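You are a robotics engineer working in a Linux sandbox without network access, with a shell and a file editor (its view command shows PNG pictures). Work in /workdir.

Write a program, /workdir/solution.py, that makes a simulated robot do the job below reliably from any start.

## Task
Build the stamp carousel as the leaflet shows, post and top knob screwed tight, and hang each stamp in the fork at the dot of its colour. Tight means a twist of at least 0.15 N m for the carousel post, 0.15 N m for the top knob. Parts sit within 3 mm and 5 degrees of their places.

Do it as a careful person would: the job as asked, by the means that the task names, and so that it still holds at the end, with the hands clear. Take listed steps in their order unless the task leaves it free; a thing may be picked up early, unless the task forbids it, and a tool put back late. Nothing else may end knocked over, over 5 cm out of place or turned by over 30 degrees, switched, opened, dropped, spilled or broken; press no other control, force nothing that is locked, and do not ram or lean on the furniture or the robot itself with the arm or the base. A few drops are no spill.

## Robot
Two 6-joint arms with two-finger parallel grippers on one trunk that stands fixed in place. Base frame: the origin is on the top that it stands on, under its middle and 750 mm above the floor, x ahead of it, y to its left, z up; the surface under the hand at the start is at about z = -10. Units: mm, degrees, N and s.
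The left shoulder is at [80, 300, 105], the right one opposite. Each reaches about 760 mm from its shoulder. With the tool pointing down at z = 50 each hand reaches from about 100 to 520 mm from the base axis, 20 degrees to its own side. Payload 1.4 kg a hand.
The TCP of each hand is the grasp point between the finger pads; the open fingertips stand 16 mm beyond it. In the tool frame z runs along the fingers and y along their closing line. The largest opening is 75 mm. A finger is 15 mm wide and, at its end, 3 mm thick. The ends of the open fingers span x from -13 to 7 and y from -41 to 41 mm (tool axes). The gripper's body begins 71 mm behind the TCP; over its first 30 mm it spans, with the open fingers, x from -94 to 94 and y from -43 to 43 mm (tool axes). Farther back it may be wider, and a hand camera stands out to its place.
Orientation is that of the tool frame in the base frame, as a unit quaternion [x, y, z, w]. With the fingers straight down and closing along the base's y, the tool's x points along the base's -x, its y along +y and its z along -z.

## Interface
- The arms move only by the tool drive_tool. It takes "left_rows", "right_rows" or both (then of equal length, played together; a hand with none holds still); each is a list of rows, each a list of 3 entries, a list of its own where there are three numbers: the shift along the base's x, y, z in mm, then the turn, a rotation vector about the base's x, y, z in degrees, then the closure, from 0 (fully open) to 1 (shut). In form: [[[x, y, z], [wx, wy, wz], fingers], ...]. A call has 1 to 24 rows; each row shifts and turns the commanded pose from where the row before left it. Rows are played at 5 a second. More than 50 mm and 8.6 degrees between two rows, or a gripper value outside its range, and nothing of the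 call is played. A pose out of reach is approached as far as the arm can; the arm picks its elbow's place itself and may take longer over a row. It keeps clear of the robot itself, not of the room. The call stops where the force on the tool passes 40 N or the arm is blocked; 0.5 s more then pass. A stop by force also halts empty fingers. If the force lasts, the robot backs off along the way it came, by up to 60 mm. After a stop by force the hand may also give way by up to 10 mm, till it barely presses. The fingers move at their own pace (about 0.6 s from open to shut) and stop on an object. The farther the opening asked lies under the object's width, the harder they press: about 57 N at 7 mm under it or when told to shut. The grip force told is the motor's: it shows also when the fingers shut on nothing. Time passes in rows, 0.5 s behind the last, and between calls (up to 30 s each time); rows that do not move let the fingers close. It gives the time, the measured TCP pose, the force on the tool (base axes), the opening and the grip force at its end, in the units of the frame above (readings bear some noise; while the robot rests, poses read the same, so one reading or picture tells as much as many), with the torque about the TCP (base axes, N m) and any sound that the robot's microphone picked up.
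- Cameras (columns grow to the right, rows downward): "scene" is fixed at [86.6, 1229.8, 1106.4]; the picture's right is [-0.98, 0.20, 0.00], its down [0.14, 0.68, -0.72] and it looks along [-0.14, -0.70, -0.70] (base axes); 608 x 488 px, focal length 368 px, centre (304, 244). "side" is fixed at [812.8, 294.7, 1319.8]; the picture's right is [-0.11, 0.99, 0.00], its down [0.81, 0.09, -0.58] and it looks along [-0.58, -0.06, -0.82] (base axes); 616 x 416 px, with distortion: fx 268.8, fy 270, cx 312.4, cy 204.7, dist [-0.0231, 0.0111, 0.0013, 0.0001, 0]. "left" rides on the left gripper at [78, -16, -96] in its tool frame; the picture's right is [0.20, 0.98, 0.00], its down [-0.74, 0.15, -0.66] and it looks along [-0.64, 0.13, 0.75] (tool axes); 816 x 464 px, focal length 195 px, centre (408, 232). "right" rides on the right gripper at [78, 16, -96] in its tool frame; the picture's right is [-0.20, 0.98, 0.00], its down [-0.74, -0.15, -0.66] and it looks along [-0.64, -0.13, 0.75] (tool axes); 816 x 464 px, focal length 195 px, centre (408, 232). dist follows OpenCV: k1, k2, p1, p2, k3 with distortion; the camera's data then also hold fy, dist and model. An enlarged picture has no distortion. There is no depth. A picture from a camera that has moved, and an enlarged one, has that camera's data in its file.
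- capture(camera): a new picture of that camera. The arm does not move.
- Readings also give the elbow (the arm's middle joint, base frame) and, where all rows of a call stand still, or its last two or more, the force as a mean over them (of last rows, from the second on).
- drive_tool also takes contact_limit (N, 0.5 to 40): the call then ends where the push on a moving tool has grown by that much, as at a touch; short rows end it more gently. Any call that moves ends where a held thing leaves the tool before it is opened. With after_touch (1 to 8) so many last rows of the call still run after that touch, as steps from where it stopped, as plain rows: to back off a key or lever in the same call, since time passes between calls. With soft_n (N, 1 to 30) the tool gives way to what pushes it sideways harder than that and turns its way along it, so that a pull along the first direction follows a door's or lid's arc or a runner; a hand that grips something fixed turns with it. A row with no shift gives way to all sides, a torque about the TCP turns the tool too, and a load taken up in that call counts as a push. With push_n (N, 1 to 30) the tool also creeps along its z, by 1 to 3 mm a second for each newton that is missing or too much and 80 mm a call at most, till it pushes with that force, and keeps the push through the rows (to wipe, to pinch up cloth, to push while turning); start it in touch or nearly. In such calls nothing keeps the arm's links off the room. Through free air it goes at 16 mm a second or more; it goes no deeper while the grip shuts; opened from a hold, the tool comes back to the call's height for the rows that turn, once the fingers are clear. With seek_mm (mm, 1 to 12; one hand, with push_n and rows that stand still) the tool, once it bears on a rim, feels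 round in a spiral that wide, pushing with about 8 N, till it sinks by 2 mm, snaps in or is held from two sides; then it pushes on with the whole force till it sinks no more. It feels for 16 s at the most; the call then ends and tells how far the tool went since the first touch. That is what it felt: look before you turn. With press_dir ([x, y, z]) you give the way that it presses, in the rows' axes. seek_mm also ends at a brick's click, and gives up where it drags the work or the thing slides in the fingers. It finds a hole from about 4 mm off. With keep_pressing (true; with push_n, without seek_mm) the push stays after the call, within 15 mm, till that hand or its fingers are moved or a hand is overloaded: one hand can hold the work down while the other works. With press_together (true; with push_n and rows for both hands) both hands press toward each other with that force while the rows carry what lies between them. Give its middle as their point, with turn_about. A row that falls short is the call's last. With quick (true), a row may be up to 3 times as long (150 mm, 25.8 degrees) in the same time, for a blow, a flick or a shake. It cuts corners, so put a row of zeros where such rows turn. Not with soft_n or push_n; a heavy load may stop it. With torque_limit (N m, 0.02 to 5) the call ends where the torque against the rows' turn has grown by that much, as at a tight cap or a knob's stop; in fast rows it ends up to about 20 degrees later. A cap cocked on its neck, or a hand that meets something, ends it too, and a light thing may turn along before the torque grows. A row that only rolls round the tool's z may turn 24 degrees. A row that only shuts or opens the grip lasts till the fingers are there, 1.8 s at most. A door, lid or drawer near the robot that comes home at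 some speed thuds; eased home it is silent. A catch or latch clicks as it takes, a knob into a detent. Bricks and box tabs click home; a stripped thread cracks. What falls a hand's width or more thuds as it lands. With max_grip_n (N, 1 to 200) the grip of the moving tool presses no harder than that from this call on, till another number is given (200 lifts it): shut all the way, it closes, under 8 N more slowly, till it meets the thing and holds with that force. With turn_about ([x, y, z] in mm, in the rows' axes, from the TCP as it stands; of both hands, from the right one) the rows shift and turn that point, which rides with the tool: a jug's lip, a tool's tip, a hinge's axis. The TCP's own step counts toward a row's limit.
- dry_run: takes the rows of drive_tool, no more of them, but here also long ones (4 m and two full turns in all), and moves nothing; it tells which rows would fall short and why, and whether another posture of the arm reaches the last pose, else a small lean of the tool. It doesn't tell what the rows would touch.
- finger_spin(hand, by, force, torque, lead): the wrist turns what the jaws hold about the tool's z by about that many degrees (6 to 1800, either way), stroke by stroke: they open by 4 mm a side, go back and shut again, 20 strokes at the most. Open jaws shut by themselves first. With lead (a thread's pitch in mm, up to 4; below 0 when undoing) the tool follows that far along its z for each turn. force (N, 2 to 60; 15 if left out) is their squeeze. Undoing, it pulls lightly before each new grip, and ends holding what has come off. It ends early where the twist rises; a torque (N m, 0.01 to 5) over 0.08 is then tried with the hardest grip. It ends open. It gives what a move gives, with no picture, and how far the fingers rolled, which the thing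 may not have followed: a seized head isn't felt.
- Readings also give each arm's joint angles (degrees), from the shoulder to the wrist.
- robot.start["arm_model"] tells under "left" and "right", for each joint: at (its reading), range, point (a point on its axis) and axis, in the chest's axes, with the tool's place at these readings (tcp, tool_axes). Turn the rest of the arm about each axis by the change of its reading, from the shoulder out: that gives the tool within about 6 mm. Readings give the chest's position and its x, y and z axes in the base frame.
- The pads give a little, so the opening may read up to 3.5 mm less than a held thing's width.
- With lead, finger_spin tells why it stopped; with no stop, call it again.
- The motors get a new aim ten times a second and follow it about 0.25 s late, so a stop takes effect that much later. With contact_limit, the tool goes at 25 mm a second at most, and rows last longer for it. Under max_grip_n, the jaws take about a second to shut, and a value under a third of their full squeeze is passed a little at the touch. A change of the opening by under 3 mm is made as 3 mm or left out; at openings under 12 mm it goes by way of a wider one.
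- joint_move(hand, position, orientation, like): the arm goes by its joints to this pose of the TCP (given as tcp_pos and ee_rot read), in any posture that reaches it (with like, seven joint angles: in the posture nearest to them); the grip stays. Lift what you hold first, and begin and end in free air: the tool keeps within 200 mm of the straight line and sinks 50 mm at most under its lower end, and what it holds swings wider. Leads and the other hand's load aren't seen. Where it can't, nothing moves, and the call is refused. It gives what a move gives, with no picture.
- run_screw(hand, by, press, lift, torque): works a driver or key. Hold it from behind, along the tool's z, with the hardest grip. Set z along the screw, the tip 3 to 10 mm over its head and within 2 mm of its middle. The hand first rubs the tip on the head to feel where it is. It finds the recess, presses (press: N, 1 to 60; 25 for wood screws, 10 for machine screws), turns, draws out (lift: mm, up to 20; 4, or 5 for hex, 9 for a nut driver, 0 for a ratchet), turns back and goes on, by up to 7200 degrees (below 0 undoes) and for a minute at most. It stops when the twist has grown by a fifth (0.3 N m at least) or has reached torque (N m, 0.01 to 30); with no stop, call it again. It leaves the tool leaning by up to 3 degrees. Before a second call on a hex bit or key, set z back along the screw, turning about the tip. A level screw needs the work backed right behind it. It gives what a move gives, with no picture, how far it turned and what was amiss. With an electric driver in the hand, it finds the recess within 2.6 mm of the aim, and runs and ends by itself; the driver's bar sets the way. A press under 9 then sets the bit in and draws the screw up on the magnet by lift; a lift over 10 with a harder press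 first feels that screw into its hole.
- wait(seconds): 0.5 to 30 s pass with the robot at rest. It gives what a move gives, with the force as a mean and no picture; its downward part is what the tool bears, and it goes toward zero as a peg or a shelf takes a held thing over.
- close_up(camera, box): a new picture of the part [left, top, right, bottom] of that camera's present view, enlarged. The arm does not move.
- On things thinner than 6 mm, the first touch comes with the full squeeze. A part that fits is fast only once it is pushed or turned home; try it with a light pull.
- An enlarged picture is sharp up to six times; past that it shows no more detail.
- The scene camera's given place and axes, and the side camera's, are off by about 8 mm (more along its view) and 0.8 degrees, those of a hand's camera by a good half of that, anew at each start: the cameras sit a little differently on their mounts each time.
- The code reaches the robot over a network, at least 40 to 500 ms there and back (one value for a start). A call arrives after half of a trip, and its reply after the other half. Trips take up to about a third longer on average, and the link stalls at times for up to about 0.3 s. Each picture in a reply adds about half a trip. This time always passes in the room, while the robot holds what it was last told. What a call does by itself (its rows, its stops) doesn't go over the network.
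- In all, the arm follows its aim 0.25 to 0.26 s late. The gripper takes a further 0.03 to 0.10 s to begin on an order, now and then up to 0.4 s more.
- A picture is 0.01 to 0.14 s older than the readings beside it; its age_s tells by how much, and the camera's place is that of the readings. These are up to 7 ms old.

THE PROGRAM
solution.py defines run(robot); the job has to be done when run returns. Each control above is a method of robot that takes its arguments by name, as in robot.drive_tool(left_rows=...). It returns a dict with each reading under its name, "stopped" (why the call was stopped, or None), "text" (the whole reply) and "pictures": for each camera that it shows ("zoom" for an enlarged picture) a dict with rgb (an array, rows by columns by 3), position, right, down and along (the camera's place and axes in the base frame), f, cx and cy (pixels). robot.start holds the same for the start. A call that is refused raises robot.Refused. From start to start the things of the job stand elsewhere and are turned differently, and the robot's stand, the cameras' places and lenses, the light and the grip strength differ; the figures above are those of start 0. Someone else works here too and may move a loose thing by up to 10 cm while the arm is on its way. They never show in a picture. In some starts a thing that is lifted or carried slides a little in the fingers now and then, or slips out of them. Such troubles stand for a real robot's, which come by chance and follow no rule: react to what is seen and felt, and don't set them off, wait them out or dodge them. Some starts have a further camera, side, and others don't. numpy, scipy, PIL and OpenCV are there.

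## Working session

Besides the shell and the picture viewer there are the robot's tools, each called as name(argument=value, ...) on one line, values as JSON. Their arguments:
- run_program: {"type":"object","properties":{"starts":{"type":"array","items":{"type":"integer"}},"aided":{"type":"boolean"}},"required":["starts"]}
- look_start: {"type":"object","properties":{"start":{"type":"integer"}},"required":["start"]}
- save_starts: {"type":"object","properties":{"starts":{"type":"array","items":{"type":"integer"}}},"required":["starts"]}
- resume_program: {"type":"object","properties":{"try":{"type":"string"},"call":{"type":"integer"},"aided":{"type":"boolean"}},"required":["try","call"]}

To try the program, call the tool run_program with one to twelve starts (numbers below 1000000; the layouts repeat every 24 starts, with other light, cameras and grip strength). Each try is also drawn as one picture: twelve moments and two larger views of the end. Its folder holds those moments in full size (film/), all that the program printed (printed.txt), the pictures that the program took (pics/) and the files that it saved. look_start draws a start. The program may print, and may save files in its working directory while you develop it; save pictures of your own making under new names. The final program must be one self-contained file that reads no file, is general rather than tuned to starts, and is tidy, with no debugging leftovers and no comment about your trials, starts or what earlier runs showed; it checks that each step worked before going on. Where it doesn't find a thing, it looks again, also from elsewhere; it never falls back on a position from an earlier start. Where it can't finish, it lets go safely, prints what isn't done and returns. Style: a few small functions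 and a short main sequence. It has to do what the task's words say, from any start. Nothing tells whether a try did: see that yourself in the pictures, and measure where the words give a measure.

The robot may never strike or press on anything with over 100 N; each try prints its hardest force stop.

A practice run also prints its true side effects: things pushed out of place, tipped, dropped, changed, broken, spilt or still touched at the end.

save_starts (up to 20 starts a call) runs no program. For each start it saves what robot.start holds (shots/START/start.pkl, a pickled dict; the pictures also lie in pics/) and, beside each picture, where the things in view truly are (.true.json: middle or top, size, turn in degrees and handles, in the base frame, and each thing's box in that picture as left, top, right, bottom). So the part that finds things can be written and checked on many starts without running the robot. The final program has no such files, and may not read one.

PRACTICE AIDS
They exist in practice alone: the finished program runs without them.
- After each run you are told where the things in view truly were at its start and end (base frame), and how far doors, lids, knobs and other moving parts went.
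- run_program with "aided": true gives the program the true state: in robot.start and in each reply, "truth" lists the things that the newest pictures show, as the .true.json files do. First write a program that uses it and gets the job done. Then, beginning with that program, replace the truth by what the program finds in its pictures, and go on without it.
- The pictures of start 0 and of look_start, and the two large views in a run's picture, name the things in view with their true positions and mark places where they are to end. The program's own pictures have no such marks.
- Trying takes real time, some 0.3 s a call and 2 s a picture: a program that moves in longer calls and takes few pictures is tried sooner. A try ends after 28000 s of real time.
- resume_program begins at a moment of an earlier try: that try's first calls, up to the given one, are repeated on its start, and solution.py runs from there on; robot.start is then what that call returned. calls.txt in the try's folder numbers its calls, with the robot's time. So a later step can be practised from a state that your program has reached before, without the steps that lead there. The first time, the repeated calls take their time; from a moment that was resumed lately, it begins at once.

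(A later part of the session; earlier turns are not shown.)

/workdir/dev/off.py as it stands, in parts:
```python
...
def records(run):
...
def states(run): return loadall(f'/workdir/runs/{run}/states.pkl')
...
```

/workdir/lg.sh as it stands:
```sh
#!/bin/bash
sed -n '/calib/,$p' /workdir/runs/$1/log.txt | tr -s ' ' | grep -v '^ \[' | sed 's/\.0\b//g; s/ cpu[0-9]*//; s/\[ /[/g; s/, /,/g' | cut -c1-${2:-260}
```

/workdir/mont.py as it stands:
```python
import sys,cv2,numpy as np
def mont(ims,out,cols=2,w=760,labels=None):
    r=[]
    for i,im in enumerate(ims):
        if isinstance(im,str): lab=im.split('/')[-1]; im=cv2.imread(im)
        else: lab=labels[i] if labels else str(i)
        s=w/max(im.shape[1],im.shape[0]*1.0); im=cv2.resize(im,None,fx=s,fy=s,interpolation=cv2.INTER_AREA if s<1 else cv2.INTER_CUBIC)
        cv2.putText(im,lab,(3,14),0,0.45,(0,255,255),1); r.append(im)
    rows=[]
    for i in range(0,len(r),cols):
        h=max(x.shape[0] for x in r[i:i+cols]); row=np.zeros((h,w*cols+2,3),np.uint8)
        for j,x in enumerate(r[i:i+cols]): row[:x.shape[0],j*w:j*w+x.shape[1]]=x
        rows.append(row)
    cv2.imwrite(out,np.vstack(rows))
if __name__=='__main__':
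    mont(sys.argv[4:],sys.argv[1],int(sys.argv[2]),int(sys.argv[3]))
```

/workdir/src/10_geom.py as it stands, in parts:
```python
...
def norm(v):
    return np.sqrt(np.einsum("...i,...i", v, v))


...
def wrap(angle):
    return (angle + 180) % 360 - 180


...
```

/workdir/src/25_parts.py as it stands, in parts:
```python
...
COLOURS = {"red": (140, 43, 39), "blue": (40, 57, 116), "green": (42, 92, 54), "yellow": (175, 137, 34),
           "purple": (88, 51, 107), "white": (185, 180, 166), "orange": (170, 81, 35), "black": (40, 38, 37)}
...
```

run_program(starts=[0,3,5,6,8,12,13,19], aided=true)

```text
start 0: the program ran to its end; ended at 3655 s after 1298 calls; force stops 0; side effects: none; picture: runs/025_start0/film.png
truly, at the start (base frame, mm): carousel foot middle [300.0, 230.0, 4.0], turned -134.0 degrees; brass collar middle [396.0, 276.0, -4.0], turned 67.0 degrees; red urgent stamp middle [132.0, -27.0, 26.0], turned -108.0 degrees; blue copy stamp middle [209.0, 176.0, 20.0], turned 16.0 degrees; green paid stamp middle [147.0, -95.0, 1.0], turned 121.0 degrees; yellow draft stamp middle [145.0, 152.0, 28.0], turned -140.0 degrees; purple filed stamp middle [126.0, 57.0, 28.0], turned -140.0 degrees; white sent stamp middle [284.0, 25.0, 28.0], turned -124.0 degrees; orange void stamp middle [73.0, 77.0, 28.0], turned -80.0 degrees; black checked stamp middle [280.0, 99.0, 20.0], turned -71.0 degrees; stamp wheel middle [558.0, 337.0, 8.0], turned -140.0 degrees; nylon spacer middle [423.0, 578.0, -5.0], turned -167.0 degrees; carousel post middle [517.0, 150.0, -1.0], turned 77.0 degrees; top knob middle [455.0, 474.0, 3.0], turned 128.0 degrees; carousel parts board middle [527.0, 346.0, 0.0], turned -140.0 degrees; carousel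 leaflet middle [522.0, -26.0, 123.0], turned -140.0 degrees
truly, at the end (base frame, mm): carousel foot middle [297.0, 230.0, 4.0], turned -137.0 degrees; red urgent stamp middle [271.0, 293.0, 61.0], turned -159.0 degrees; blue copy stamp middle [234.0, 256.0, 61.0], turned -110.0 degrees; green paid stamp middle [235.0, 203.0, 61.0], turned -65.0 degrees; yellow draft stamp middle [273.0, 166.0, 61.0], turned -26.0 degrees; purple filed stamp middle [324.0, 166.0, 61.0], turned 23.0 degrees; white sent stamp middle [361.0, 204.0, 61.0], turned 66.0 degrees; orange void stamp middle [360.0, 257.0, 61.0], turned 113.0 degrees; black checked stamp middle [343.0, 152.0, 1.0], turned -165.0 degrees; stamp wheel middle [298.0, 230.0, 79.0], turned -157.0 degrees; nylon spacer middle [298.0, 230.0, 93.0], turned 164.0 degrees; carousel post middle [297.0, 230.0, 57.0], turned 116.0 degrees; top knob middle [297.0, 230.0, 111.0], turned 87.0 degrees; carousel parts board middle [527.0, 346.0, 0.0], turned -140.0 degrees; carousel leaflet middle [522.0, -27.0, 123.0], turned -140.0 degrees; stamp board middle [174.0, 58.0, -6.0], turned -140.0 degrees
Setback with the post: the post is not where it was
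Setback with the yellow stamp: stopped in row 8 (left hand): the held thing left the tool; the commanded pose is now the measured one
Setback with the green stamp: out of reach
Setback with the green stamp: the green stamp is not where it was
Setback with the black stamp: no free way for the arm
Setback with the black stamp: no free way for the arm
Setback with the black stamp: no free way for the arm
Setback with the black stamp: no free way for the arm
Setback with the black stamp: cannot find the black stamp
Not done: black stamp

start 3: the program ran to its end; ended at 1297 s after 509 calls; force stops 0; side effects: none; picture: runs/025_start3/film.png
truly, at the start (base frame, mm): carousel foot middle [395.0, 155.0, 8.0], turned 43.0 degrees; brass collar middle [455.0, 247.0, 0.0], turned -110.0 degrees; red urgent stamp middle [237.0, -94.0, 32.0], turned -125.0 degrees; blue copy stamp middle [284.0, 76.0, 29.0], turned -156.0 degrees; green paid stamp middle [285.0, -130.0, 32.0], turned -107.0 degrees; yellow draft stamp middle [209.0, 71.0, 32.0], turned -132.0 degrees; purple filed stamp middle [166.0, -61.0, 29.0], turned -164.0 degrees; white sent stamp middle [330.0, -64.0, 32.0], turned -55.0 degrees; orange void stamp middle [131.0, 54.0, 30.0], turned -21.0 degrees; black checked stamp middle [290.0, 13.0, 32.0], turned 57.0 degrees; stamp wheel middle [624.0, 292.0, 12.0], turned -134.0 degrees; nylon spacer middle [447.0, 499.0, -1.0], turned -162.0 degrees; carousel post middle [611.0, 154.0, 53.0], turned -134.0 degrees; top knob middle [403.0, 554.0, 7.0], turned -179.0 degrees; carousel parts board middle [593.0, 297.0, 4.0], turned -134.0 degrees; stamp board middle [251.0, -17.0, -2.0], turned -132.0 degrees
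truly, at the end (base frame, mm): carousel foot middle [395.0, 155.0, 8.0], turned 43.0 degrees; brass collar middle [455.0, 247.0, 0.0], turned -110.0 degrees; red urgent stamp middle [237.0, -94.0, 32.0], turned -125.0 degrees; blue copy stamp middle [284.0, 76.0, 29.0], turned -156.0 degrees; green paid stamp middle [285.0, -130.0, 32.0], turned -107.0 degrees; yellow draft stamp middle [209.0, 71.0, 32.0], turned -132.0 degrees; purple filed stamp middle [166.0, -61.0, 29.0], turned -164.0 degrees; white sent stamp middle [330.0, -64.0, 32.0], turned -55.0 degrees; orange void stamp middle [131.0, 54.0, 30.0], turned -21.0 degrees; black checked stamp middle [290.0, 13.0, 32.0], turned 57.0 degrees; stamp wheel middle [624.0, 292.0, 12.0], turned -134.0 degrees; nylon spacer middle [447.0, 499.0, -1.0], turned -162.0 degrees; carousel post middle [395.0, 155.0, 61.0], turned -118.0 degrees; top knob middle [403.0, 554.0, 7.0], turned -179.0 degrees; stamp board middle [251.0, -17.0, -2.0], turned -132.0 degrees; carousel parts board middle [593.0, 297.0, 4.0], turned -134.0 degrees
Setback with the post: the post does not go down
Setback with the collar: no grasp within reach
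Setback with the collar: no grasp within reach
Setback with the collar: no grasp within reach
Setback with the collar: no grasp within reach
Setback with the collar: no grasp within reach
Not done: collar, wheel, spacer, knob, yellow stamp, green stamp, blue stamp, red stamp, black stamp, orange stamp, white stamp, purple stamp

start 5: the program ran to its end; ended at 2137 s after 742 calls; force stops 0; side effects: none; picture: runs/025_start5/film.png
truly, at the start (base frame, mm): carousel foot middle [332.0, -119.0, 10.0], turned -91.0 degrees; red urgent stamp middle [377.0, -373.0, 34.0], turned -87.0 degrees; blue copy stamp middle [272.0, -225.0, 26.0], turned -114.0 degrees; green paid stamp middle [449.0, -401.0, 34.0], turned 67.0 degrees; yellow draft stamp middle [254.0, -302.0, 34.0], turned -87.0 degrees; purple filed stamp middle [325.0, -409.0, 34.0], turned 174.0 degrees; white sent stamp middle [412.0, -222.0, 26.0], turned -66.0 degrees; orange void stamp middle [149.0, -443.0, 26.0], turned -152.0 degrees; black checked stamp middle [333.0, -225.0, 26.0], turned 22.0 degrees; stamp wheel middle [360.0, 138.0, 14.0], turned -87.0 degrees; nylon spacer middle [212.0, 122.0, 9.0], turned -30.0 degrees; carousel post middle [451.0, 34.0, 55.0], turned -87.0 degrees; top knob middle [236.0, 177.0, 17.0], turned 74.0 degrees; stamp board middle [345.0, -336.0, 0.0], turned -87.0 degrees; carousel parts board middle [335.0, 119.0, 6.0], turned -87.0 degrees; red tape gun middle [306.0, -378.0, -130.0], turned 3.0 degrees
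truly, at the end (base frame, mm): carousel foot middle [332.0, -119.0, 10.0], turned -91.0 degrees; brass collar middle [332.0, -119.0, 70.0], turned -150.0 degrees; red urgent stamp middle [275.0, -83.0, 68.0], turned -123.0 degrees; blue copy stamp middle [265.0, -135.0, 68.0], turned -78.0 degrees; green paid stamp middle [297.0, -176.0, 68.0], turned -26.0 degrees; yellow draft stamp middle [347.0, -187.0, 68.0], turned 12.0 degrees; purple filed stamp middle [390.0, -155.0, 68.0], turned 56.0 degrees; white sent stamp middle [398.0, -104.0, 68.0], turned 102.0 degrees; orange void stamp middle [367.0, -62.0, 68.0], turned 147.0 degrees; black checked stamp middle [317.0, -54.0, 68.0], turned -168.0 degrees; stamp wheel middle [332.0, -119.0, 85.0], turned -122.0 degrees; nylon spacer middle [332.0, -119.0, 99.0], turned -98.0 degrees; carousel post middle [332.0, -119.0, 63.0], turned -96.0 degrees; top knob middle [332.0, -119.0, 118.0], turned 50.0 degrees; stamp board middle [345.0, -336.0, 0.0], turned -87.0 degrees; carousel parts board middle [335.0, 119.0, 6.0], turned -87.0 degrees
truly, parts that move: brown postal box left bottom flap turns from 90 (shut) to 0 (open) degrees: 0 at the start, 0 to 0 on the way, 0 at the end; brown postal box right bottom flap turns from 90 (shut) to 0 (open) degrees: -0 at the start, -0 to -0 on the way, -0 at the end; brown postal box back bottom flap turns from 90 (shut) to 0 (open) degrees: 0 at the start, 0 to 0 on the way, 0 at the end; brown postal box front bottom flap turns from 90 (shut) to 0 (open) degrees: 0 at the start, 0 to 0 on the way, 0 at the end
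The carousel is built and all stamps hang.

start 6: the program ran to its end; ended at 2915 s after 1006 calls; force stops 0; side effects: none; picture: runs/025_start6/film.png
truly, at the start (base frame, mm): carousel foot middle [381.0, -17.0, 14.0], turned 46.0 degrees; brass collar middle [431.0, 128.0, 11.0], turned 5.0 degrees; red urgent stamp middle [351.0, -245.0, 38.0], turned -94.0 degrees; blue copy stamp middle [297.0, -164.0, 38.0], turned -94.0 degrees; green paid stamp middle [429.0, -240.0, 38.0], turned 102.0 degrees; yellow draft stamp middle [237.0, -160.0, 38.0], turned -94.0 degrees; purple filed stamp middle [301.0, -277.0, 38.0], turned -173.0 degrees; white sent stamp middle [439.0, -182.0, 38.0], turned 97.0 degrees; orange void stamp middle [145.0, -213.0, 30.0], turned 6.0 degrees; black checked stamp middle [344.0, -172.0, 38.0], turned 120.0 degrees; stamp wheel middle [407.0, 271.0, 17.0], turned -97.0 degrees; nylon spacer middle [280.0, 276.0, 13.0], turned -153.0 degrees; carousel post middle [479.0, 154.0, 59.0], turned -97.0 degrees; top knob middle [161.0, 383.0, 12.0], turned -51.0 degrees; carousel parts board middle [379.0, 256.0, 9.0], turned -97.0 degrees; stamp board middle [324.0, -204.0, 4.0], turned -94.0 degrees
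truly, at the end (base frame, mm): carousel foot middle [347.0, 20.0, 14.0], turned 32.0 degrees; brass collar middle [347.0, 20.0, 74.0], turned 56.0 degrees; red urgent stamp middle [276.0, 18.0, 72.0], turned -80.0 degrees; blue copy stamp middle [313.0, -126.0, 16.0], turned -32.0 degrees; green paid stamp middle [361.0, -93.0, 11.0], turned 3.0 degrees; yellow draft stamp middle [399.0, -28.0, 72.0], turned 49.0 degrees; purple filed stamp middle [415.0, 22.0, 71.0], turned 92.0 degrees; white sent stamp middle [394.0, 70.0, 70.0], turned -155.0 degrees; orange void stamp middle [344.0, 90.0, 70.0], turned -177.0 degrees; black checked stamp middle [297.0, 68.0, 70.0], turned -122.0 degrees; stamp wheel middle [347.0, 20.0, 89.0], turned -88.0 degrees; nylon spacer middle [347.0, 20.0, 103.0], turned -121.0 degrees; carousel post middle [347.0, 20.0, 67.0], turned -141.0 degrees; top knob middle [347.0, 20.0, 121.0], turned 172.0 degrees; carousel parts board middle [378.0, 255.0, 9.0], turned -97.0 degrees; stamp board middle [324.0, -204.0, 4.0], turned -94.0 degrees
Setback with the orange stamp: the orange stamp does not sit right
Setback with the orange stamp: the orange stamp does not sit right
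Setback with the orange stamp: the orange stamp has slipped
Setback with the orange stamp: out of reach
Setback with the white stamp: the white stamp does not sit right
The carousel is built and all stamps hang.

start 8: the program ran to its end; ended at 1898 s after 742 calls; force stops 0; side effects: none; picture: runs/025_start8/film.png
truly, at the start (base frame, mm): carousel foot middle [319.0, 211.0, 5.0], turned 168.0 degrees; brass collar middle [357.0, 369.0, 5.0], turned -133.0 degrees; red urgent stamp middle [154.0, -22.0, 29.0], turned -48.0 degrees; blue copy stamp middle [202.0, 151.0, 21.0], turned 128.0 degrees; green paid stamp middle [213.0, -60.0, 29.0], turned -133.0 degrees; yellow draft stamp middle [132.0, 118.0, 29.0], turned -133.0 degrees; purple filed stamp middle [125.0, 22.0, 29.0], turned -133.0 degrees; white sent stamp middle [297.0, 66.0, 21.0], turned -89.0 degrees; orange void stamp middle [-21.0, 129.0, 21.0], turned -21.0 degrees; black checked stamp middle [197.0, 11.0, 29.0], turned 63.0 degrees; stamp wheel middle [520.0, 353.0, 9.0], turned -133.0 degrees; nylon spacer middle [439.0, 479.0, 4.0], turned 13.0 degrees; carousel post middle [510.0, 215.0, 50.0], turned -133.0 degrees; top knob middle [397.0, 525.0, 4.0], turned -160.0 degrees; carousel parts board middle [488.0, 357.0, 1.0], turned -133.0 degrees; carousel leaflet middle [514.0, -16.0, 124.0], turned -130.0 degrees
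truly, at the end (base frame, mm): carousel foot middle [319.0, 210.0, 5.0], turned 165.0 degrees; red urgent stamp middle [351.0, 270.0, 62.0], turned 140.0 degrees; blue copy stamp middle [300.0, 275.0, 62.0], turned -167.0 degrees; green paid stamp middle [259.0, 243.0, 62.0], turned -119.0 degrees; yellow draft stamp middle [253.0, 191.0, 62.0], turned -69.0 degrees; purple filed stamp middle [285.0, 149.0, 62.0], turned -27.0 degrees; white sent stamp middle [338.0, 144.0, 62.0], turned 18.0 degrees; orange void stamp middle [378.0, 178.0, 62.0], turned 37.0 degrees; black checked stamp middle [383.0, 228.0, 62.0], turned 129.0 degrees; stamp wheel middle [319.0, 210.0, 80.0], turned 151.0 degrees; nylon spacer middle [319.0, 210.0, 94.0], turned -36.0 degrees; top knob middle [319.0, 210.0, 112.0], turned 136.0 degrees; carousel parts board middle [488.0, 357.0, 1.0], turned -133.0 degrees; carousel leaflet middle [514.0, -16.0, 124.0], turned -130.0 degrees; stamp board middle [173.0, 29.0, -5.0], turned -133.0 degrees
Setback with the post: stopped in row 7 (left hand): the held thing left the tool; the commanded pose is now the measured one
Setback with the orange stamp: out of reach
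The carousel is built and all stamps hang.

start 12: the program ran to its end; ended at 1840 s after 678 calls; force stops 0; side effects: none; picture: runs/025_start12/film.png
truly, at the start (base frame, mm): carousel foot middle [373.0, 113.0, 10.0], turned -59.0 degrees; brass collar middle [418.0, 327.0, 9.0], turned -147.0 degrees; red urgent stamp middle [174.0, -28.0, 34.0], turned -141.0 degrees; blue copy stamp middle [224.0, 86.0, 34.0], turned 26.0 degrees; green paid stamp middle [212.0, -74.0, 34.0], turned -141.0 degrees; yellow draft stamp middle [157.0, 113.0, 34.0], turned -141.0 degrees; purple filed stamp middle [136.0, 18.0, 34.0], turned -141.0 degrees; white sent stamp middle [338.0, 14.0, 7.0], turned 144.0 degrees; orange void stamp middle [-4.0, 96.0, 26.0], turned 158.0 degrees; black checked stamp middle [210.0, 15.0, 34.0], turned 53.0 degrees; stamp wheel middle [572.0, 270.0, 13.0], turned -147.0 degrees; nylon spacer middle [498.0, 380.0, 8.0], turned -147.0 degrees; carousel post middle [528.0, 139.0, 54.0], turned -147.0 degrees; top knob middle [449.0, 462.0, 8.0], turned 171.0 degrees; carousel parts board middle [542.0, 282.0, 5.0], turned -147.0 degrees; carousel leaflet middle [539.0, -63.0, 128.0], turned -141.0 degrees
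truly, at the end (base frame, mm): carousel foot middle [373.0, 113.0, 10.0], turned -59.0 degrees; brass collar middle [373.0, 113.0, 69.0], turned 171.0 degrees; red urgent stamp middle [375.0, 182.0, 67.0], turned 177.0 degrees; blue copy stamp middle [327.0, 164.0, 67.0], turned -140.0 degrees; green paid stamp middle [304.0, 117.0, 67.0], turned -93.0 degrees; yellow draft stamp middle [321.0, 68.0, 67.0], turned -55.0 degrees; purple filed stamp middle [368.0, 45.0, 67.0], turned -4.0 degrees; white sent stamp middle [417.0, 63.0, 67.0], turned 43.0 degrees; orange void stamp middle [441.0, 110.0, 67.0], turned 85.0 degrees; black checked stamp middle [423.0, 160.0, 67.0], turned 110.0 degrees; stamp wheel middle [372.0, 113.0, 84.0], turned 177.0 degrees; nylon spacer middle [373.0, 113.0, 98.0], turned 169.0 degrees; carousel post middle [373.0, 113.0, 62.0], turned -160.0 degrees; top knob middle [373.0, 113.0, 117.0], turned 124.0 degrees; carousel parts board middle [542.0, 282.0, 5.0], turned -147.0 degrees; carousel leaflet middle [539.0, -63.0, 128.0], turned -141.0 degrees
The carousel is built and all stamps hang.

start 13: the program ran to its end; ended at 2596 s after 822 calls; force stops 0; side effects: none; picture: runs/025_start13/film.png
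truly, at the start (base frame, mm): carousel foot middle [400.0, 151.0, 14.0], turned -143.0 degrees; brass collar middle [503.0, 214.0, 13.0], turned 38.0 degrees; red urgent stamp middle [211.0, -51.0, 38.0], turned -138.0 degrees; blue copy stamp middle [227.0, 44.0, 38.0], turned -138.0 degrees; green paid stamp middle [233.0, -127.0, 38.0], turned 119.0 degrees; yellow draft stamp middle [272.0, 116.0, 30.0], turned 123.0 degrees; purple filed stamp middle [171.0, -7.0, 38.0], turned -138.0 degrees; white sent stamp middle [369.0, -5.0, 11.0], turned -71.0 degrees; orange void stamp middle [130.0, 38.0, 38.0], turned -138.0 degrees; black checked stamp middle [309.0, 70.0, 30.0], turned -155.0 degrees; stamp wheel middle [595.0, 285.0, 17.0], turned -138.0 degrees; nylon spacer middle [481.0, 363.0, 12.0], turned -138.0 degrees; carousel post middle [547.0, 114.0, 12.0], turned 20.0 degrees; top knob middle [465.0, 448.0, 12.0], turned -134.0 degrees; carousel parts board middle [564.0, 293.0, 9.0], turned -138.0 degrees; stamp board middle [219.0, -4.0, 4.0], turned -138.0 degrees
truly, at the end (base frame, mm): carousel foot middle [400.0, 153.0, 14.0], turned -146.0 degrees; red urgent stamp middle [374.0, 217.0, 71.0], turned -158.0 degrees; blue copy stamp middle [338.0, 180.0, 71.0], turned -114.0 degrees; green paid stamp middle [335.0, 128.0, 71.0], turned -70.0 degrees; yellow draft stamp middle [373.0, 91.0, 71.0], turned -21.0 degrees; purple filed stamp middle [424.0, 90.0, 71.0], turned 21.0 degrees; white sent stamp middle [462.0, 126.0, 71.0], turned 68.0 degrees; orange void stamp middle [463.0, 178.0, 71.0], turned 111.0 degrees; black checked stamp middle [426.0, 216.0, 71.0], turned 155.0 degrees; stamp wheel middle [400.0, 153.0, 88.0], turned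 -159.0 degrees; nylon spacer middle [399.0, 153.0, 102.0], turned -164.0 degrees; top knob middle [400.0, 153.0, 121.0], turned 177.0 degrees; stamp board middle [219.0, -4.0, 4.0], turned -138.0 degrees; carousel parts board middle [564.0, 293.0, 9.0], turned -138.0 degrees; carousel leaflet middle [591.0, -53.0, 132.0], turned -140.0 degrees; network board middle [328.0, -279.0, -256.0], turned -139.0 degrees
Setback with the white stamp: no way to bring the white stamp to its place
The carousel is built and all stamps hang.

start 19: the program ran to its end; ended at 2276 s after 788 calls; force stops 0; side effects: none; picture: runs/025_start19/film.png
truly, at the start (base frame, mm): carousel foot middle [255.0, -125.0, 6.0], turned 123.0 degrees; brass collar middle [162.0, 61.0, 5.0], turned -92.0 degrees; red urgent stamp middle [319.0, -400.0, 22.0], turned 4.0 degrees; blue copy stamp middle [263.0, -287.0, 30.0], turned -27.0 degrees; green paid stamp middle [364.0, -348.0, 30.0], turned -85.0 degrees; yellow draft stamp middle [178.0, -287.0, 30.0], turned -85.0 degrees; purple filed stamp middle [244.0, -358.0, 30.0], turned -85.0 degrees; white sent stamp middle [381.0, -245.0, 30.0], turned 77.0 degrees; orange void stamp middle [204.0, -447.0, 3.0], turned -161.0 degrees; black checked stamp middle [322.0, -253.0, 30.0], turned 21.0 degrees; stamp wheel middle [296.0, 155.0, 9.0], turned -92.0 degrees; nylon spacer middle [157.0, 149.0, 4.0], turned -39.0 degrees; carousel post middle [379.0, 44.0, 50.0], turned -92.0 degrees; top knob middle [147.0, 228.0, 12.0], turned 127.0 degrees; stamp board middle [271.0, -317.0, -4.0], turned -85.0 degrees; carousel parts board middle [270.0, 137.0, 1.0], turned -92.0 degrees
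truly, at the end (base frame, mm): carousel foot middle [255.0, -126.0, 6.0], turned 123.0 degrees; brass collar middle [255.0, -126.0, 65.0], turned -60.0 degrees; red urgent stamp middle [239.0, -60.0, 63.0], turned -166.0 degrees; blue copy stamp middle [195.0, -90.0, 63.0], turned -122.0 degrees; green paid stamp middle [188.0, -143.0, 63.0], turned -75.0 degrees; yellow draft stamp middle [220.0, -185.0, 63.0], turned -30.0 degrees; purple filed stamp middle [272.0, -194.0, 63.0], turned 15.0 degrees; white sent stamp middle [314.0, -161.0, 63.0], turned 61.0 degrees; orange void stamp middle [321.0, -110.0, 63.0], turned 105.0 degrees; black checked stamp middle [289.0, -67.0, 63.0], turned 151.0 degrees; stamp wheel middle [255.0, -126.0, 80.0], turned -166.0 degrees; nylon spacer middle [255.0, -126.0, 95.0], turned -73.0 degrees; carousel post middle [255.0, -126.0, 59.0], turned -91.0 degrees; top knob middle [255.0, -126.0, 113.0], turned 48.0 degrees; stamp board middle [271.0, -317.0, -4.0], turned -85.0 degrees; carousel parts board middle [270.0, 138.0, 1.0], turned -92.0 degrees
Setback with the collar: the collar is not where it was
Setback with the white stamp: the white stamp does not sit right
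The carousel is built and all stamps hang.
```

```bash
cd /workdir; grep -v False /tmp/ex_all.txt | awk '{print}' | sed 's/  */ /g' | awk '{ if ($4+0 < 1.25 || $0 ~ /\|/) print }' | cut -c1-170; echo; grep False /tmp/ex_all.txt | cut -c1-100 | sort -k4 -r | head -4; cat dev/h2.py; cd dev; python3 h2.py 025_start{5,8,12}
```

```text
start3 purple 9.0 1.24/17 1.24/17 1.22/17 1.01/17 err [-0. 1. -5.] y-1 lean 17/17 21s
start12 white 20.0 1.23/91 1.17/91 1.11/87 1.06/84 err [-2. -1. 1.] y-1 lean 91/88 4s
start13 white 14.0 1.14/85 0.96/83 0.93/102 0.89/81 err [-2. 0. -1.] y0 lean 85/88 4s
start19 black 519.0 0.84/21 0.83/21 0.79/0 0.78/22 | 0.86/22 0.86/21 0.84/21 0.84/21 | 1.04/21 1.00/20 0.99/22 0.98/20 err [-184. 484. -7.] y-111 lean 21/0 22s

start20 green  6.0 1.41/0 1.40/0 1.17/1 0.73/20 False 4s
start2 purple 12.0 1.01/94 0.99/92 0.94/95 0.84/87 False 19s
start2 black  568.0 0.81/0 0.77/20 0.75/21 0.75/0 False 26s
start20 black  298.0 0.79/0 0.78/20 0.77/0 0.77/0 False 6s
from off import *
for run in sys.argv[1:]:
  R=records(run);hist={};W=None
  for n,name,kw,r in R:
    T={t['name']:t for t in r.get('truth') or [] if 'centre' in t}
    W=T.get('stamp wheel')
    for k,t in T.items():
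        if W and k.endswith('stamp') and t['centre'][2]>50:
            d=np.subtract(t['centre'],W['centre']);rr=norm(d[:2])
            if rr<80:hist.setdefault(k,[]).append(f"{n}:{rr:.1f}/{wrap(t['yaw']-W['yaw']-45*list(COLOURS).index(k.split()[0])):.0f}")
  for k,v in hist.items():print(k.split()[0],*v[:7],'..',v[-1])
yellow 507:71.3/0 508:71.1/1 509:71.1/1 510:71.1/1 511:70.1/-1 512:68.9/0 513:68.9/0 .. 742:69.6/-1
green 553:70.5/1 554:69.9/1 555:69.9/1 556:69.9/1 557:66.9/-1 558:67.4/-1 559:67.4/-1 .. 742:66.9/6
blue 585:70.9/0 586:72.2/0 587:70.0/0 588:70.0/0 589:70.0/0 590:67.1/0 591:69.2/-1 .. 742:68.9/-1
red 612:72.9/0 613:69.9/0 614:69.9/0 615:69.9/0 616:70.5/1 617:69.9/1 618:69.9/1 .. 742:67.4/-1
black 635:3.6/-59 641:71.2/1 642:68.4/0 643:68.4/0 644:68.4/0 645:67.3/-1 646:67.5/-1 .. 742:66.7/-1
orange 668:71.9/1 669:69.6/0 670:70.2/0 671:70.2/0 672:70.2/0 673:69.6/0 674:69.6/0 .. 742:66.9/-1
white 700:69.4/1 701:69.6/1 702:69.6/1 703:69.6/1 704:67.7/-1 705:67.5/-1 706:67.5/-1 .. 742:67.7/-1
purple 726:69.3/-1 727:66.9/-2 728:66.9/-2 729:66.9/-2 730:68.8/-2 731:68.3/-2 732:68.3/-2 .. 742:68.3/-2
yellow 461:69.9/0 462:70.8/0 463:70.8/0 464:70.8/0 465:69.6/3 466:68.9/2 467:68.9/2 .. 742:68.7/5
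green 491:71.3/0 492:71.7/-1 493:71.7/-1 494:71.7/-1 495:68.2/0 496:68.2/0 497:68.2/0 .. 742:68.5/0
blue 516:69.5/-1 517:68.9/-2 518:68.9/-2 519:68.9/-2 520:68.9/-3 521:68.0/-4 522:68.0/-4 .. 742:67.7/-3
red 537:65.5/-68 543:66.5/1 544:68.4/0 545:68.4/0 546:68.4/0 547:67.8/1 548:66.9/1 .. 742:68.0/-11
black 572:70.3/0 573:68.9/1 574:68.9/1 575:68.9/1 576:68.5/5 577:68.9/4 578:68.9/4 .. 742:66.5/23
orange 655:68.0/-4 656:67.1/-3 657:67.1/-3 658:67.1/-3 659:66.7/-4 660:67.6/-4 661:67.6/-4 .. 742:67.1/-24
white 688:70.4/-1 689:71.3/0 690:71.3/0 691:71.3/0 692:68.7/0 693:68.4/1 694:68.4/1 .. 742:68.7/2
purple 719:71.6/-1 720:72.0/0 721:72.0/0 722:72.0/0 723:68.0/-6 724:68.4/-4 725:68.4/-4 .. 742:69.8/2
yellow 435:69.4/-1 436:70.1/-1 437:70.1/-1 438:70.1/-1 439:70.8/0 440:70.8/0 441:70.8/0 .. 678:68.0/-7
green 483:69.2/1 484:70.3/1 485:70.3/1 486:70.3/1 487:68.3/2 488:69.3/3 489:69.3/3 .. 678:68.1/0
blue 512:70.8/0 513:69.4/1 514:69.4/1 515:69.4/1 516:68.7/-1 517:68.7/3 518:68.7/3 .. 678:68.0/-2
red 540:72.2/-1 541:71.1/0 542:71.1/0 543:71.1/0 544:70.2/0 545:70.2/0 546:70.2/0 .. 678:69.1/0
black 567:68.0/0 568:68.1/0 569:68.1/0 570:68.1/0 571:68.0/-6 572:68.1/-6 573:68.1/-6 .. 678:69.4/-22
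orange 605:70.0/0 606:70.0/0 607:70.0/0 608:70.0/0 609:69.0/-2 610:70.0/-2 611:70.0/-2 .. 678:69.1/-2
white 633:70.0/1 634:69.3/1 635:69.3/1 636:69.3/1 637:68.6/0 638:67.9/1 639:67.9/1 .. 678:67.3/1
purple 662:70.1/0 663:69.1/0 664:69.1/0 665:69.1/0 666:69.1/-1 667:68.1/-1 668:68.1/-1 .. 678:68.1/-1
```

```bash
cd /workdir/dev; cat > h2.py <<'E'
from off import *
for run in sys.argv[1:]:
  R=records(run);hist={};W=None;print('==',run,*[f"{s[1][1][:3]}{'!'*(s[1][0]=='recover')}:{s[0]}" for s in states(run) if s[1][0] in('install','recover')])
  for n,name,kw,r in R:
    T={t['name']:t for t in r.get('truth') or [] if 'centre' in t}
    W=T.get('stamp wheel')
    for k,t in T.items():
        if W and W['centre'][2]>50 and k.endswith('stamp') and abs(t['centre'][2]-W['centre'][2]+17)<14:
            d=np.subtract(t['centre'],W['centre']);rr=norm(d[:2]);y=wrap(t['yaw']-W['yaw']-45*list(COLOURS).index(k.split()[0]));h=hist.setdefault(k,[])
            if 60<rr<80:
                if not h or abs(y-h[-1][2])>1.8:h.append((n,rr,y,t['tilt']))
  for k,v in hist.items():print(k.split()[0],*[f'{n}:{rr:.0f}/{y:.0f}/t{t:.0f}' for n,rr,y,t in v])
E
python3 h2.py 025_start{5,8,12,13,19,0,6}
```

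```text
== 025_start5 pos:125 col:210 whe:247 spa:318 kno:357 yel:476 gre:521 blu:571 red:597 bla:626 ora:652 whi:683 pur:711
white 700:69/1/t2 704:68/-1/t1
yellow 507:71/0/t1
blue 585:71/0/t4
green 553:70/1/t1 557:67/-1/t1 561:67/6/t1 562:67/8/t1 565:66/6/t3
red 612:73/0/t3 620:69/-2/t3
black 641:71/1/t4 645:67/-1/t4
orange 668:72/1/t3 677:68/-1/t2
purple 726:69/-1/t1
== 025_start8 pos:84 pos!:93 pos:141 col:230 whe:259 spa:293 kno:320 yel:427 gre:472 blu:502 red:527 bla:558 ora:592 ora!:598 ora:640 whi:674 pur:705
blue 516:69/-1/t1 520:69/-3/t2
yellow 461:70/0/t1 465:70/3/t2 469:69/5/t0
green 491:71/0/t1
red 543:66/1/t2 551:67/-11/t3
black 572:70/0/t4 576:69/5/t4 580:67/19/t4 586:67/22/t4
orange 655:68/-4/t1 663:68/-17/t1 667:68/-24/t1
white 688:70/-1/t2 693:68/1/t1 696:68/-2/t2 699:69/2/t1
purple 719:72/-1/t1 723:68/-6/t1 724:68/-4/t1 730:70/1/t1
== 025_start12 pos:87 col:182 whe:211 spa:270 kno:296 yel:421 gre:452 blu:497 red:526 bla:551 ora:586 whi:616 pur:647
yellow 435:69/-1/t1 446:71/1/t2 449:68/-5/t0 450:68/-7/t0
blue 512:71/0/t3 517:69/3/t3 520:69/-2/t3
green 483:69/1/t1 488:69/3/t2 491:69/0/t2
red 540:72/-1/t3
black 567:68/0/t2 571:68/-6/t4 575:69/-15/t4 579:69/-24/t6 580:70/-22/t6
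orange 605:70/0/t3 609:69/-2/t2
white 633:70/1/t1
purple 662:70/0/t1
== 025_start13 pos:84 col:201 whe:231 spa:281 kno:310 yel:436 gre:483 blu:517 red:547 bla:573 ora:604 whi:631 whi!:701 whi:741 pur:790
black 587:71/-1/t3
yellow 469:71/2/t1
green 500:73/0/t1 508:69/-3/t2 534:68/-1/t1
blue 534:69/1/t1
red 562:72/-2/t4 566:70/0/t4
orange 620:70/-1/t3 624:68/1/t3 625:68/-1/t3
white 779:68/0/t1 807:67/2/t0
purple 806:71/2/t1 810:69/-1/t1
== 025_start19 pos:134 col:218 col!:220 col:277 whe:310 spa:358 kno:397 yel:509 gre:541 blu:566 red:594 bla:621 ora:649 whi:693 whi!:721 whi:731 pur:755
yellow 524:72/1/t1
green 555:71/0/t1
blue 580:71/0/t1 591:69/-2/t3
red 610:70/1/t3 614:67/-1/t3
black 638:69/0/t3 687:68/2/t3
orange 682:70/0/t4
white 707:68/-1/t2 749:68/1/t2
purple 769:72/0/t1 773:71/2/t1
== 025_start0 pos:84 pos!:103 pos:147 col:272 whe:302 spa:344 kno:370 yel:480 yel!:489 yel:576 gre:601 gre!:627 gre:701 gre!:704 gre:779 blu:827 red:854 bla!:890 bla!:935 bla!:981 bla!:1022 bla!:1068 ora!:1136 ora:1211 whi:1240 pur:1267
yellow 590:70/0/t1 594:69/-4/t1
green 816:70/0/t0 820:69/2/t1
blue 843:71/0/t2 848:69/2/t1
red 873:70/-1/t2 881:70/1/t3 884:70/-1/t4
orange 1229:69/1/t2
white 1256:69/0/t1 1261:68/-2/t1
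purple 1282:71/-1/t1 1286:69/1/t2
== 025_start6 pos:128 col:264 whe:298 spa:342 kno:370 yel:516 gre:546 blu:576 red:601 bla:630 ora:661 ora!:699 ora:710 ora!:746 ora:756 ora!:775 ora!:792 ora:847 whi:877 whi!:929 whi:940 pur:960
yellow 534:71/-1/t1 567:69/1/t1 781:72/4/t2 795:71/2/t0
green 562:71/0/t1 570:68/2/t0
blue 590:71/0/t1
red 616:71/-1/t2 620:69/-3/t2 621:70/-1/t2 624:69/4/t2 744:69/2/t1 781:72/9/t2 995:72/7/t2
black 645:67/0/t3 655:69/3/t4 744:69/1/t1 781:79/12/t9 932:69/10/t4
orange 681:70/-4/t2 701:70/-2/t1 728:72/-5/t2 731:69/10/t13 737:72/-4/t23 743:71/-2/t3 768:71/0/t1 772:71/-2/t2 865:71/2/t1 898:69/0/t0 926:69/-2/t4 931:69/0/t4
white 897:68/-2/t1 901:73/13/t4 903:74/15/t4 906:69/10/t8 910:69/13/t7 921:69/11/t10 926:70/15/t4 927:70/18/t3 931:73/63/t4 946:69/66/t2 954:69/68/t3
purple 988:71/0/t5 990:70/2/t5 991:69/0/t4
```

```bash
cd /workdir; cat > r.sh <<'E'
#!/bin/bash
# r.sh RUN from to [width] [regex]
./lg.sh $1 ${4:-150} | sed 's/ [0-9]*s\]/]/; s/-0\.\([] ]\)/0\1/g; s/\.\([] ]\)/\1/g; s/ \]/]/g; s/ stamp//' | awk -v a=$2 -v b=$3 '{n=substr($1,2)+0} n>=a&&n<=b' | grep -E "${5:-.}"
E
chmod +x r.sh; ./r.sh 025_start8 564 591; echo; ./r.sh 025_start12 560 585
```

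```text
[566] #148 measure_load black 0.64 at [195.8 12.4 35.5] lean 1.3 moved [0.3 -0.9 1.6 -1.2 -0.1 -0.2] err [-1 1 -2] y-1 t1
[569] rock settle [402.6 253.6 114.5] [-0.9 -0.2 -0.4 -0.1 0.1 0] [-1 0 -3] 21.4
[570] #149 refit_stack wheel 0.87 at [314.5 212.1 80.9] lean 3.6 moved [0.2 0.1 0.3 -0.1 0.4 0.4] err [-2 1 1] y-1 t3
[571] #150 measure_load black 0.67 at [407.6 252.2 50.6] lean 3.6 moved [0.5 -0.6 -0.1 0 0.1 -0.3] err [0 0 -3] y-1 t3
[573] rock settle [375 241.2 112.4] [0.8 0.4 0.1 0.1 -0.1 0.1] [3 -1 0] 21.4
[574] #151 refit_stack wheel 0.73 at [314.8 212.2 80.9] lean 3.5 moved [0.3 0.2 0 0.1 -0.2 -0.1] err [-2 1 1] y-0 t3
[575] #152 measure_load black 0.61 at [380.2 240.2 48.5] lean 3.3 moved [0.7 -0.4 0.2 0.6 -0.5 -4.3] err [0 1 -3] y-6 t3
[577] rock settle [374.1 240 105.4] [0.4 0.2 0.5 0.1 0 -0.2] [2 0 -1] 21.4
[578] #153 refit_stack wheel 0.70 at [314.3 211.6 80.9] lean 3.4 moved [-0.6 -0.7 0 0.1 0 0.1] err [-2 1 1] y-1 t3
[579] #154 measure_load black 0.41 at [384 242.6 38.1] lean 4 moved [5.6 3.1 -3.4 1 -1.7 -11.6] err [4 4 -6] y-17 t4
[581] rock settle [374.8 236 108.9] [4.3 1.3 0.1 0.2 -0.8 0.4] [-1 0 -2] 21.4
[582] rock settle [374.2 235.8 109.9] [3.7 1.1 1.2 0.4 -1.2 0.1] [1 1 0] 21.4
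[583] rock settle [374 235.1 108.8] [3.5 0.4 0 0 -0.8 0.1] [-1 1 -1] 21.4
[584] #155 refit_stack wheel 0.67 at [313.6 211.1 80.9] lean 3.2 moved [-0.6 -0.4 0 -0.3 1 -3.1] err [-3 0 1] y-1 t3
[585] #156 measure_load black 0.54 at [379 235.1 44.5] lean 3.5 moved [-3.7 -4.3 3.2 0.5 0.3 -4.6] err [0 0 -4] y-22 t4
[586] rock settle [375.2 233.8 104.7] [0.5 -0.8 0.4 0 -0.1 0] [2 -1 0] 21.4
[587] #157 refit_stack wheel 0.65 at [313.7 211 81] lean 3.3 moved [0 -0.1 0.1 0 -0.2 -1] err [-3 0 1] y-1 t3
[588] #158 measure_load black 0.60 at [378.1 232.8 41] lean 3 moved [-1.4 -1.2 0.7 0.2 0.2 -0.4] err [-1 0 -2] y-22 t4
[591] #159 refit_stack wheel 0.77 at [314.7 212.6 81] lean 3.3 moved [1 1.6 0 -0.1 0.1 -0.2] err [-2 2 1] y-1 t3

[560] #157 measure_load black 0.63 at [214 10.6 35.2] lean 1 moved [0.5 -0.7 0.9 -0.3 -0.1 0] err [-2 -1 0] y-1 t0
[564] rock settle [439.9 190.5 116.1] [-0.4 0.1 -0.7 -0.1 0.2 0] [2 0 -1] 21.4
[565] #158 refit_stack wheel 0.62 at [378.1 112.9 81.3] lean 2.6 moved [-0.8 0 -0.4 0.1 0.1 -0.2] err [0 1 3] y0 t3
[566] #159 measure_load black 0.66 at [446 190.2 51.4] lean 2.4 moved [0.5 -0.5 -0.1 -0.1 0.1 0.2] err [2 1 -2] y-1 t2
[568] rock settle [418.3 164.9 113.3] [-0.3 -0.7 -0.7 0 0.1 -0.2] [0 0 0] 21.4
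[569] #160 refit_stack wheel 0.60 at [377.8 112.4 81.2] lean 2.8 moved [-0.3 -0.4 -0.1 0 -0.1 0] err [-1 0 2] y0 t3
[570] #161 measure_load black 0.61 at [422.5 164.5 49.1] lean 1.1 moved [-1.7 -0.4 0.5 -0.4 1.8 5.6] err [0 0 -2] y5 t2
[572] rock settle [417.5 164.3 106.5] [0 0 0.7 -0.1 -0.1 0] [1 0 0] 21.4
[573] #162 refit_stack wheel 0.59 at [377.7 111.9 81.3] lean 2.7 moved [-0.1 -0.5 0.2 -0.3 0.1 0.1] err [-1 0 2] y-1 t3
[574] #163 measure_load black 0.37 at [421.1 164.5 44.4] lean 2.4 moved [-3 0.1 2.1 0 0.4 11.4] err [-2 0 0] y17 t4
[576] rock settle [420.5 163.9 104.3] [0.5 -0.1 0.7 -0.1 -0.1 0.2] [1 0 1] 21.4
[577] #164 refit_stack wheel 0.61 at [377.5 111.8 81.2] lean 2.9 moved [-0.3 -0.1 -0.1 -1 0.3 -2.1] err [-1 0 3] y-1 t3
[578] #165 measure_load black 0.46 at [422.6 163.5 42.1] lean 1 moved [-1.4 0.5 -0.1 0.3 1.8 7.6] err [-3 1 0] y24 t4
[580] rock settle [422.1 162.3 103.1] [0.5 -0.8 0.7 0.1 -0.1 0] [4 -1 2] 21.4
[581] #166 refit_stack wheel 0.61 at [377.2 111.1 81.2] lean 3.5 moved [-0.3 -0.7 0 -1.1 0.5 -2.8] err [0 0 2] y-1 t3
[582] #167 measure_load black 0.61 at [428.2 158.5 39.5] lean 3.5 moved [3 -1.3 -1.3 -0.6 -0.3 0.5] err [-1 0 -2] y25 t6
[585] #168 refit_stack wheel 0.61 at [377.5 111.8 82.2] lean 3.6 moved [0.3 0.7 0.9 -0.1 -0.2 0.2] err [-1 1 3] y-0 t3
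```

```bash
cd /workdir; cat > v.sh <<'E'
#!/bin/bash
# v.sh cols width RUN k k k [RUN k k ...]
c=$1; w=$2; shift 2; f=()
for a in "$@"; do if [[ $a == *start* ]]; then r=$a; else f+=(/workdir/runs/$r/fits/$(printf %03d $a)[ab]_*); fi; done
python3 /workdir/mont.py /tmp/m.png $c $w "${f[@]}"
E
chmod +x v.sh; ./v.sh 3 600 025_start8 150 151 152 154 159 160 025_start12 159 161 163
```

```text
(no output)
```

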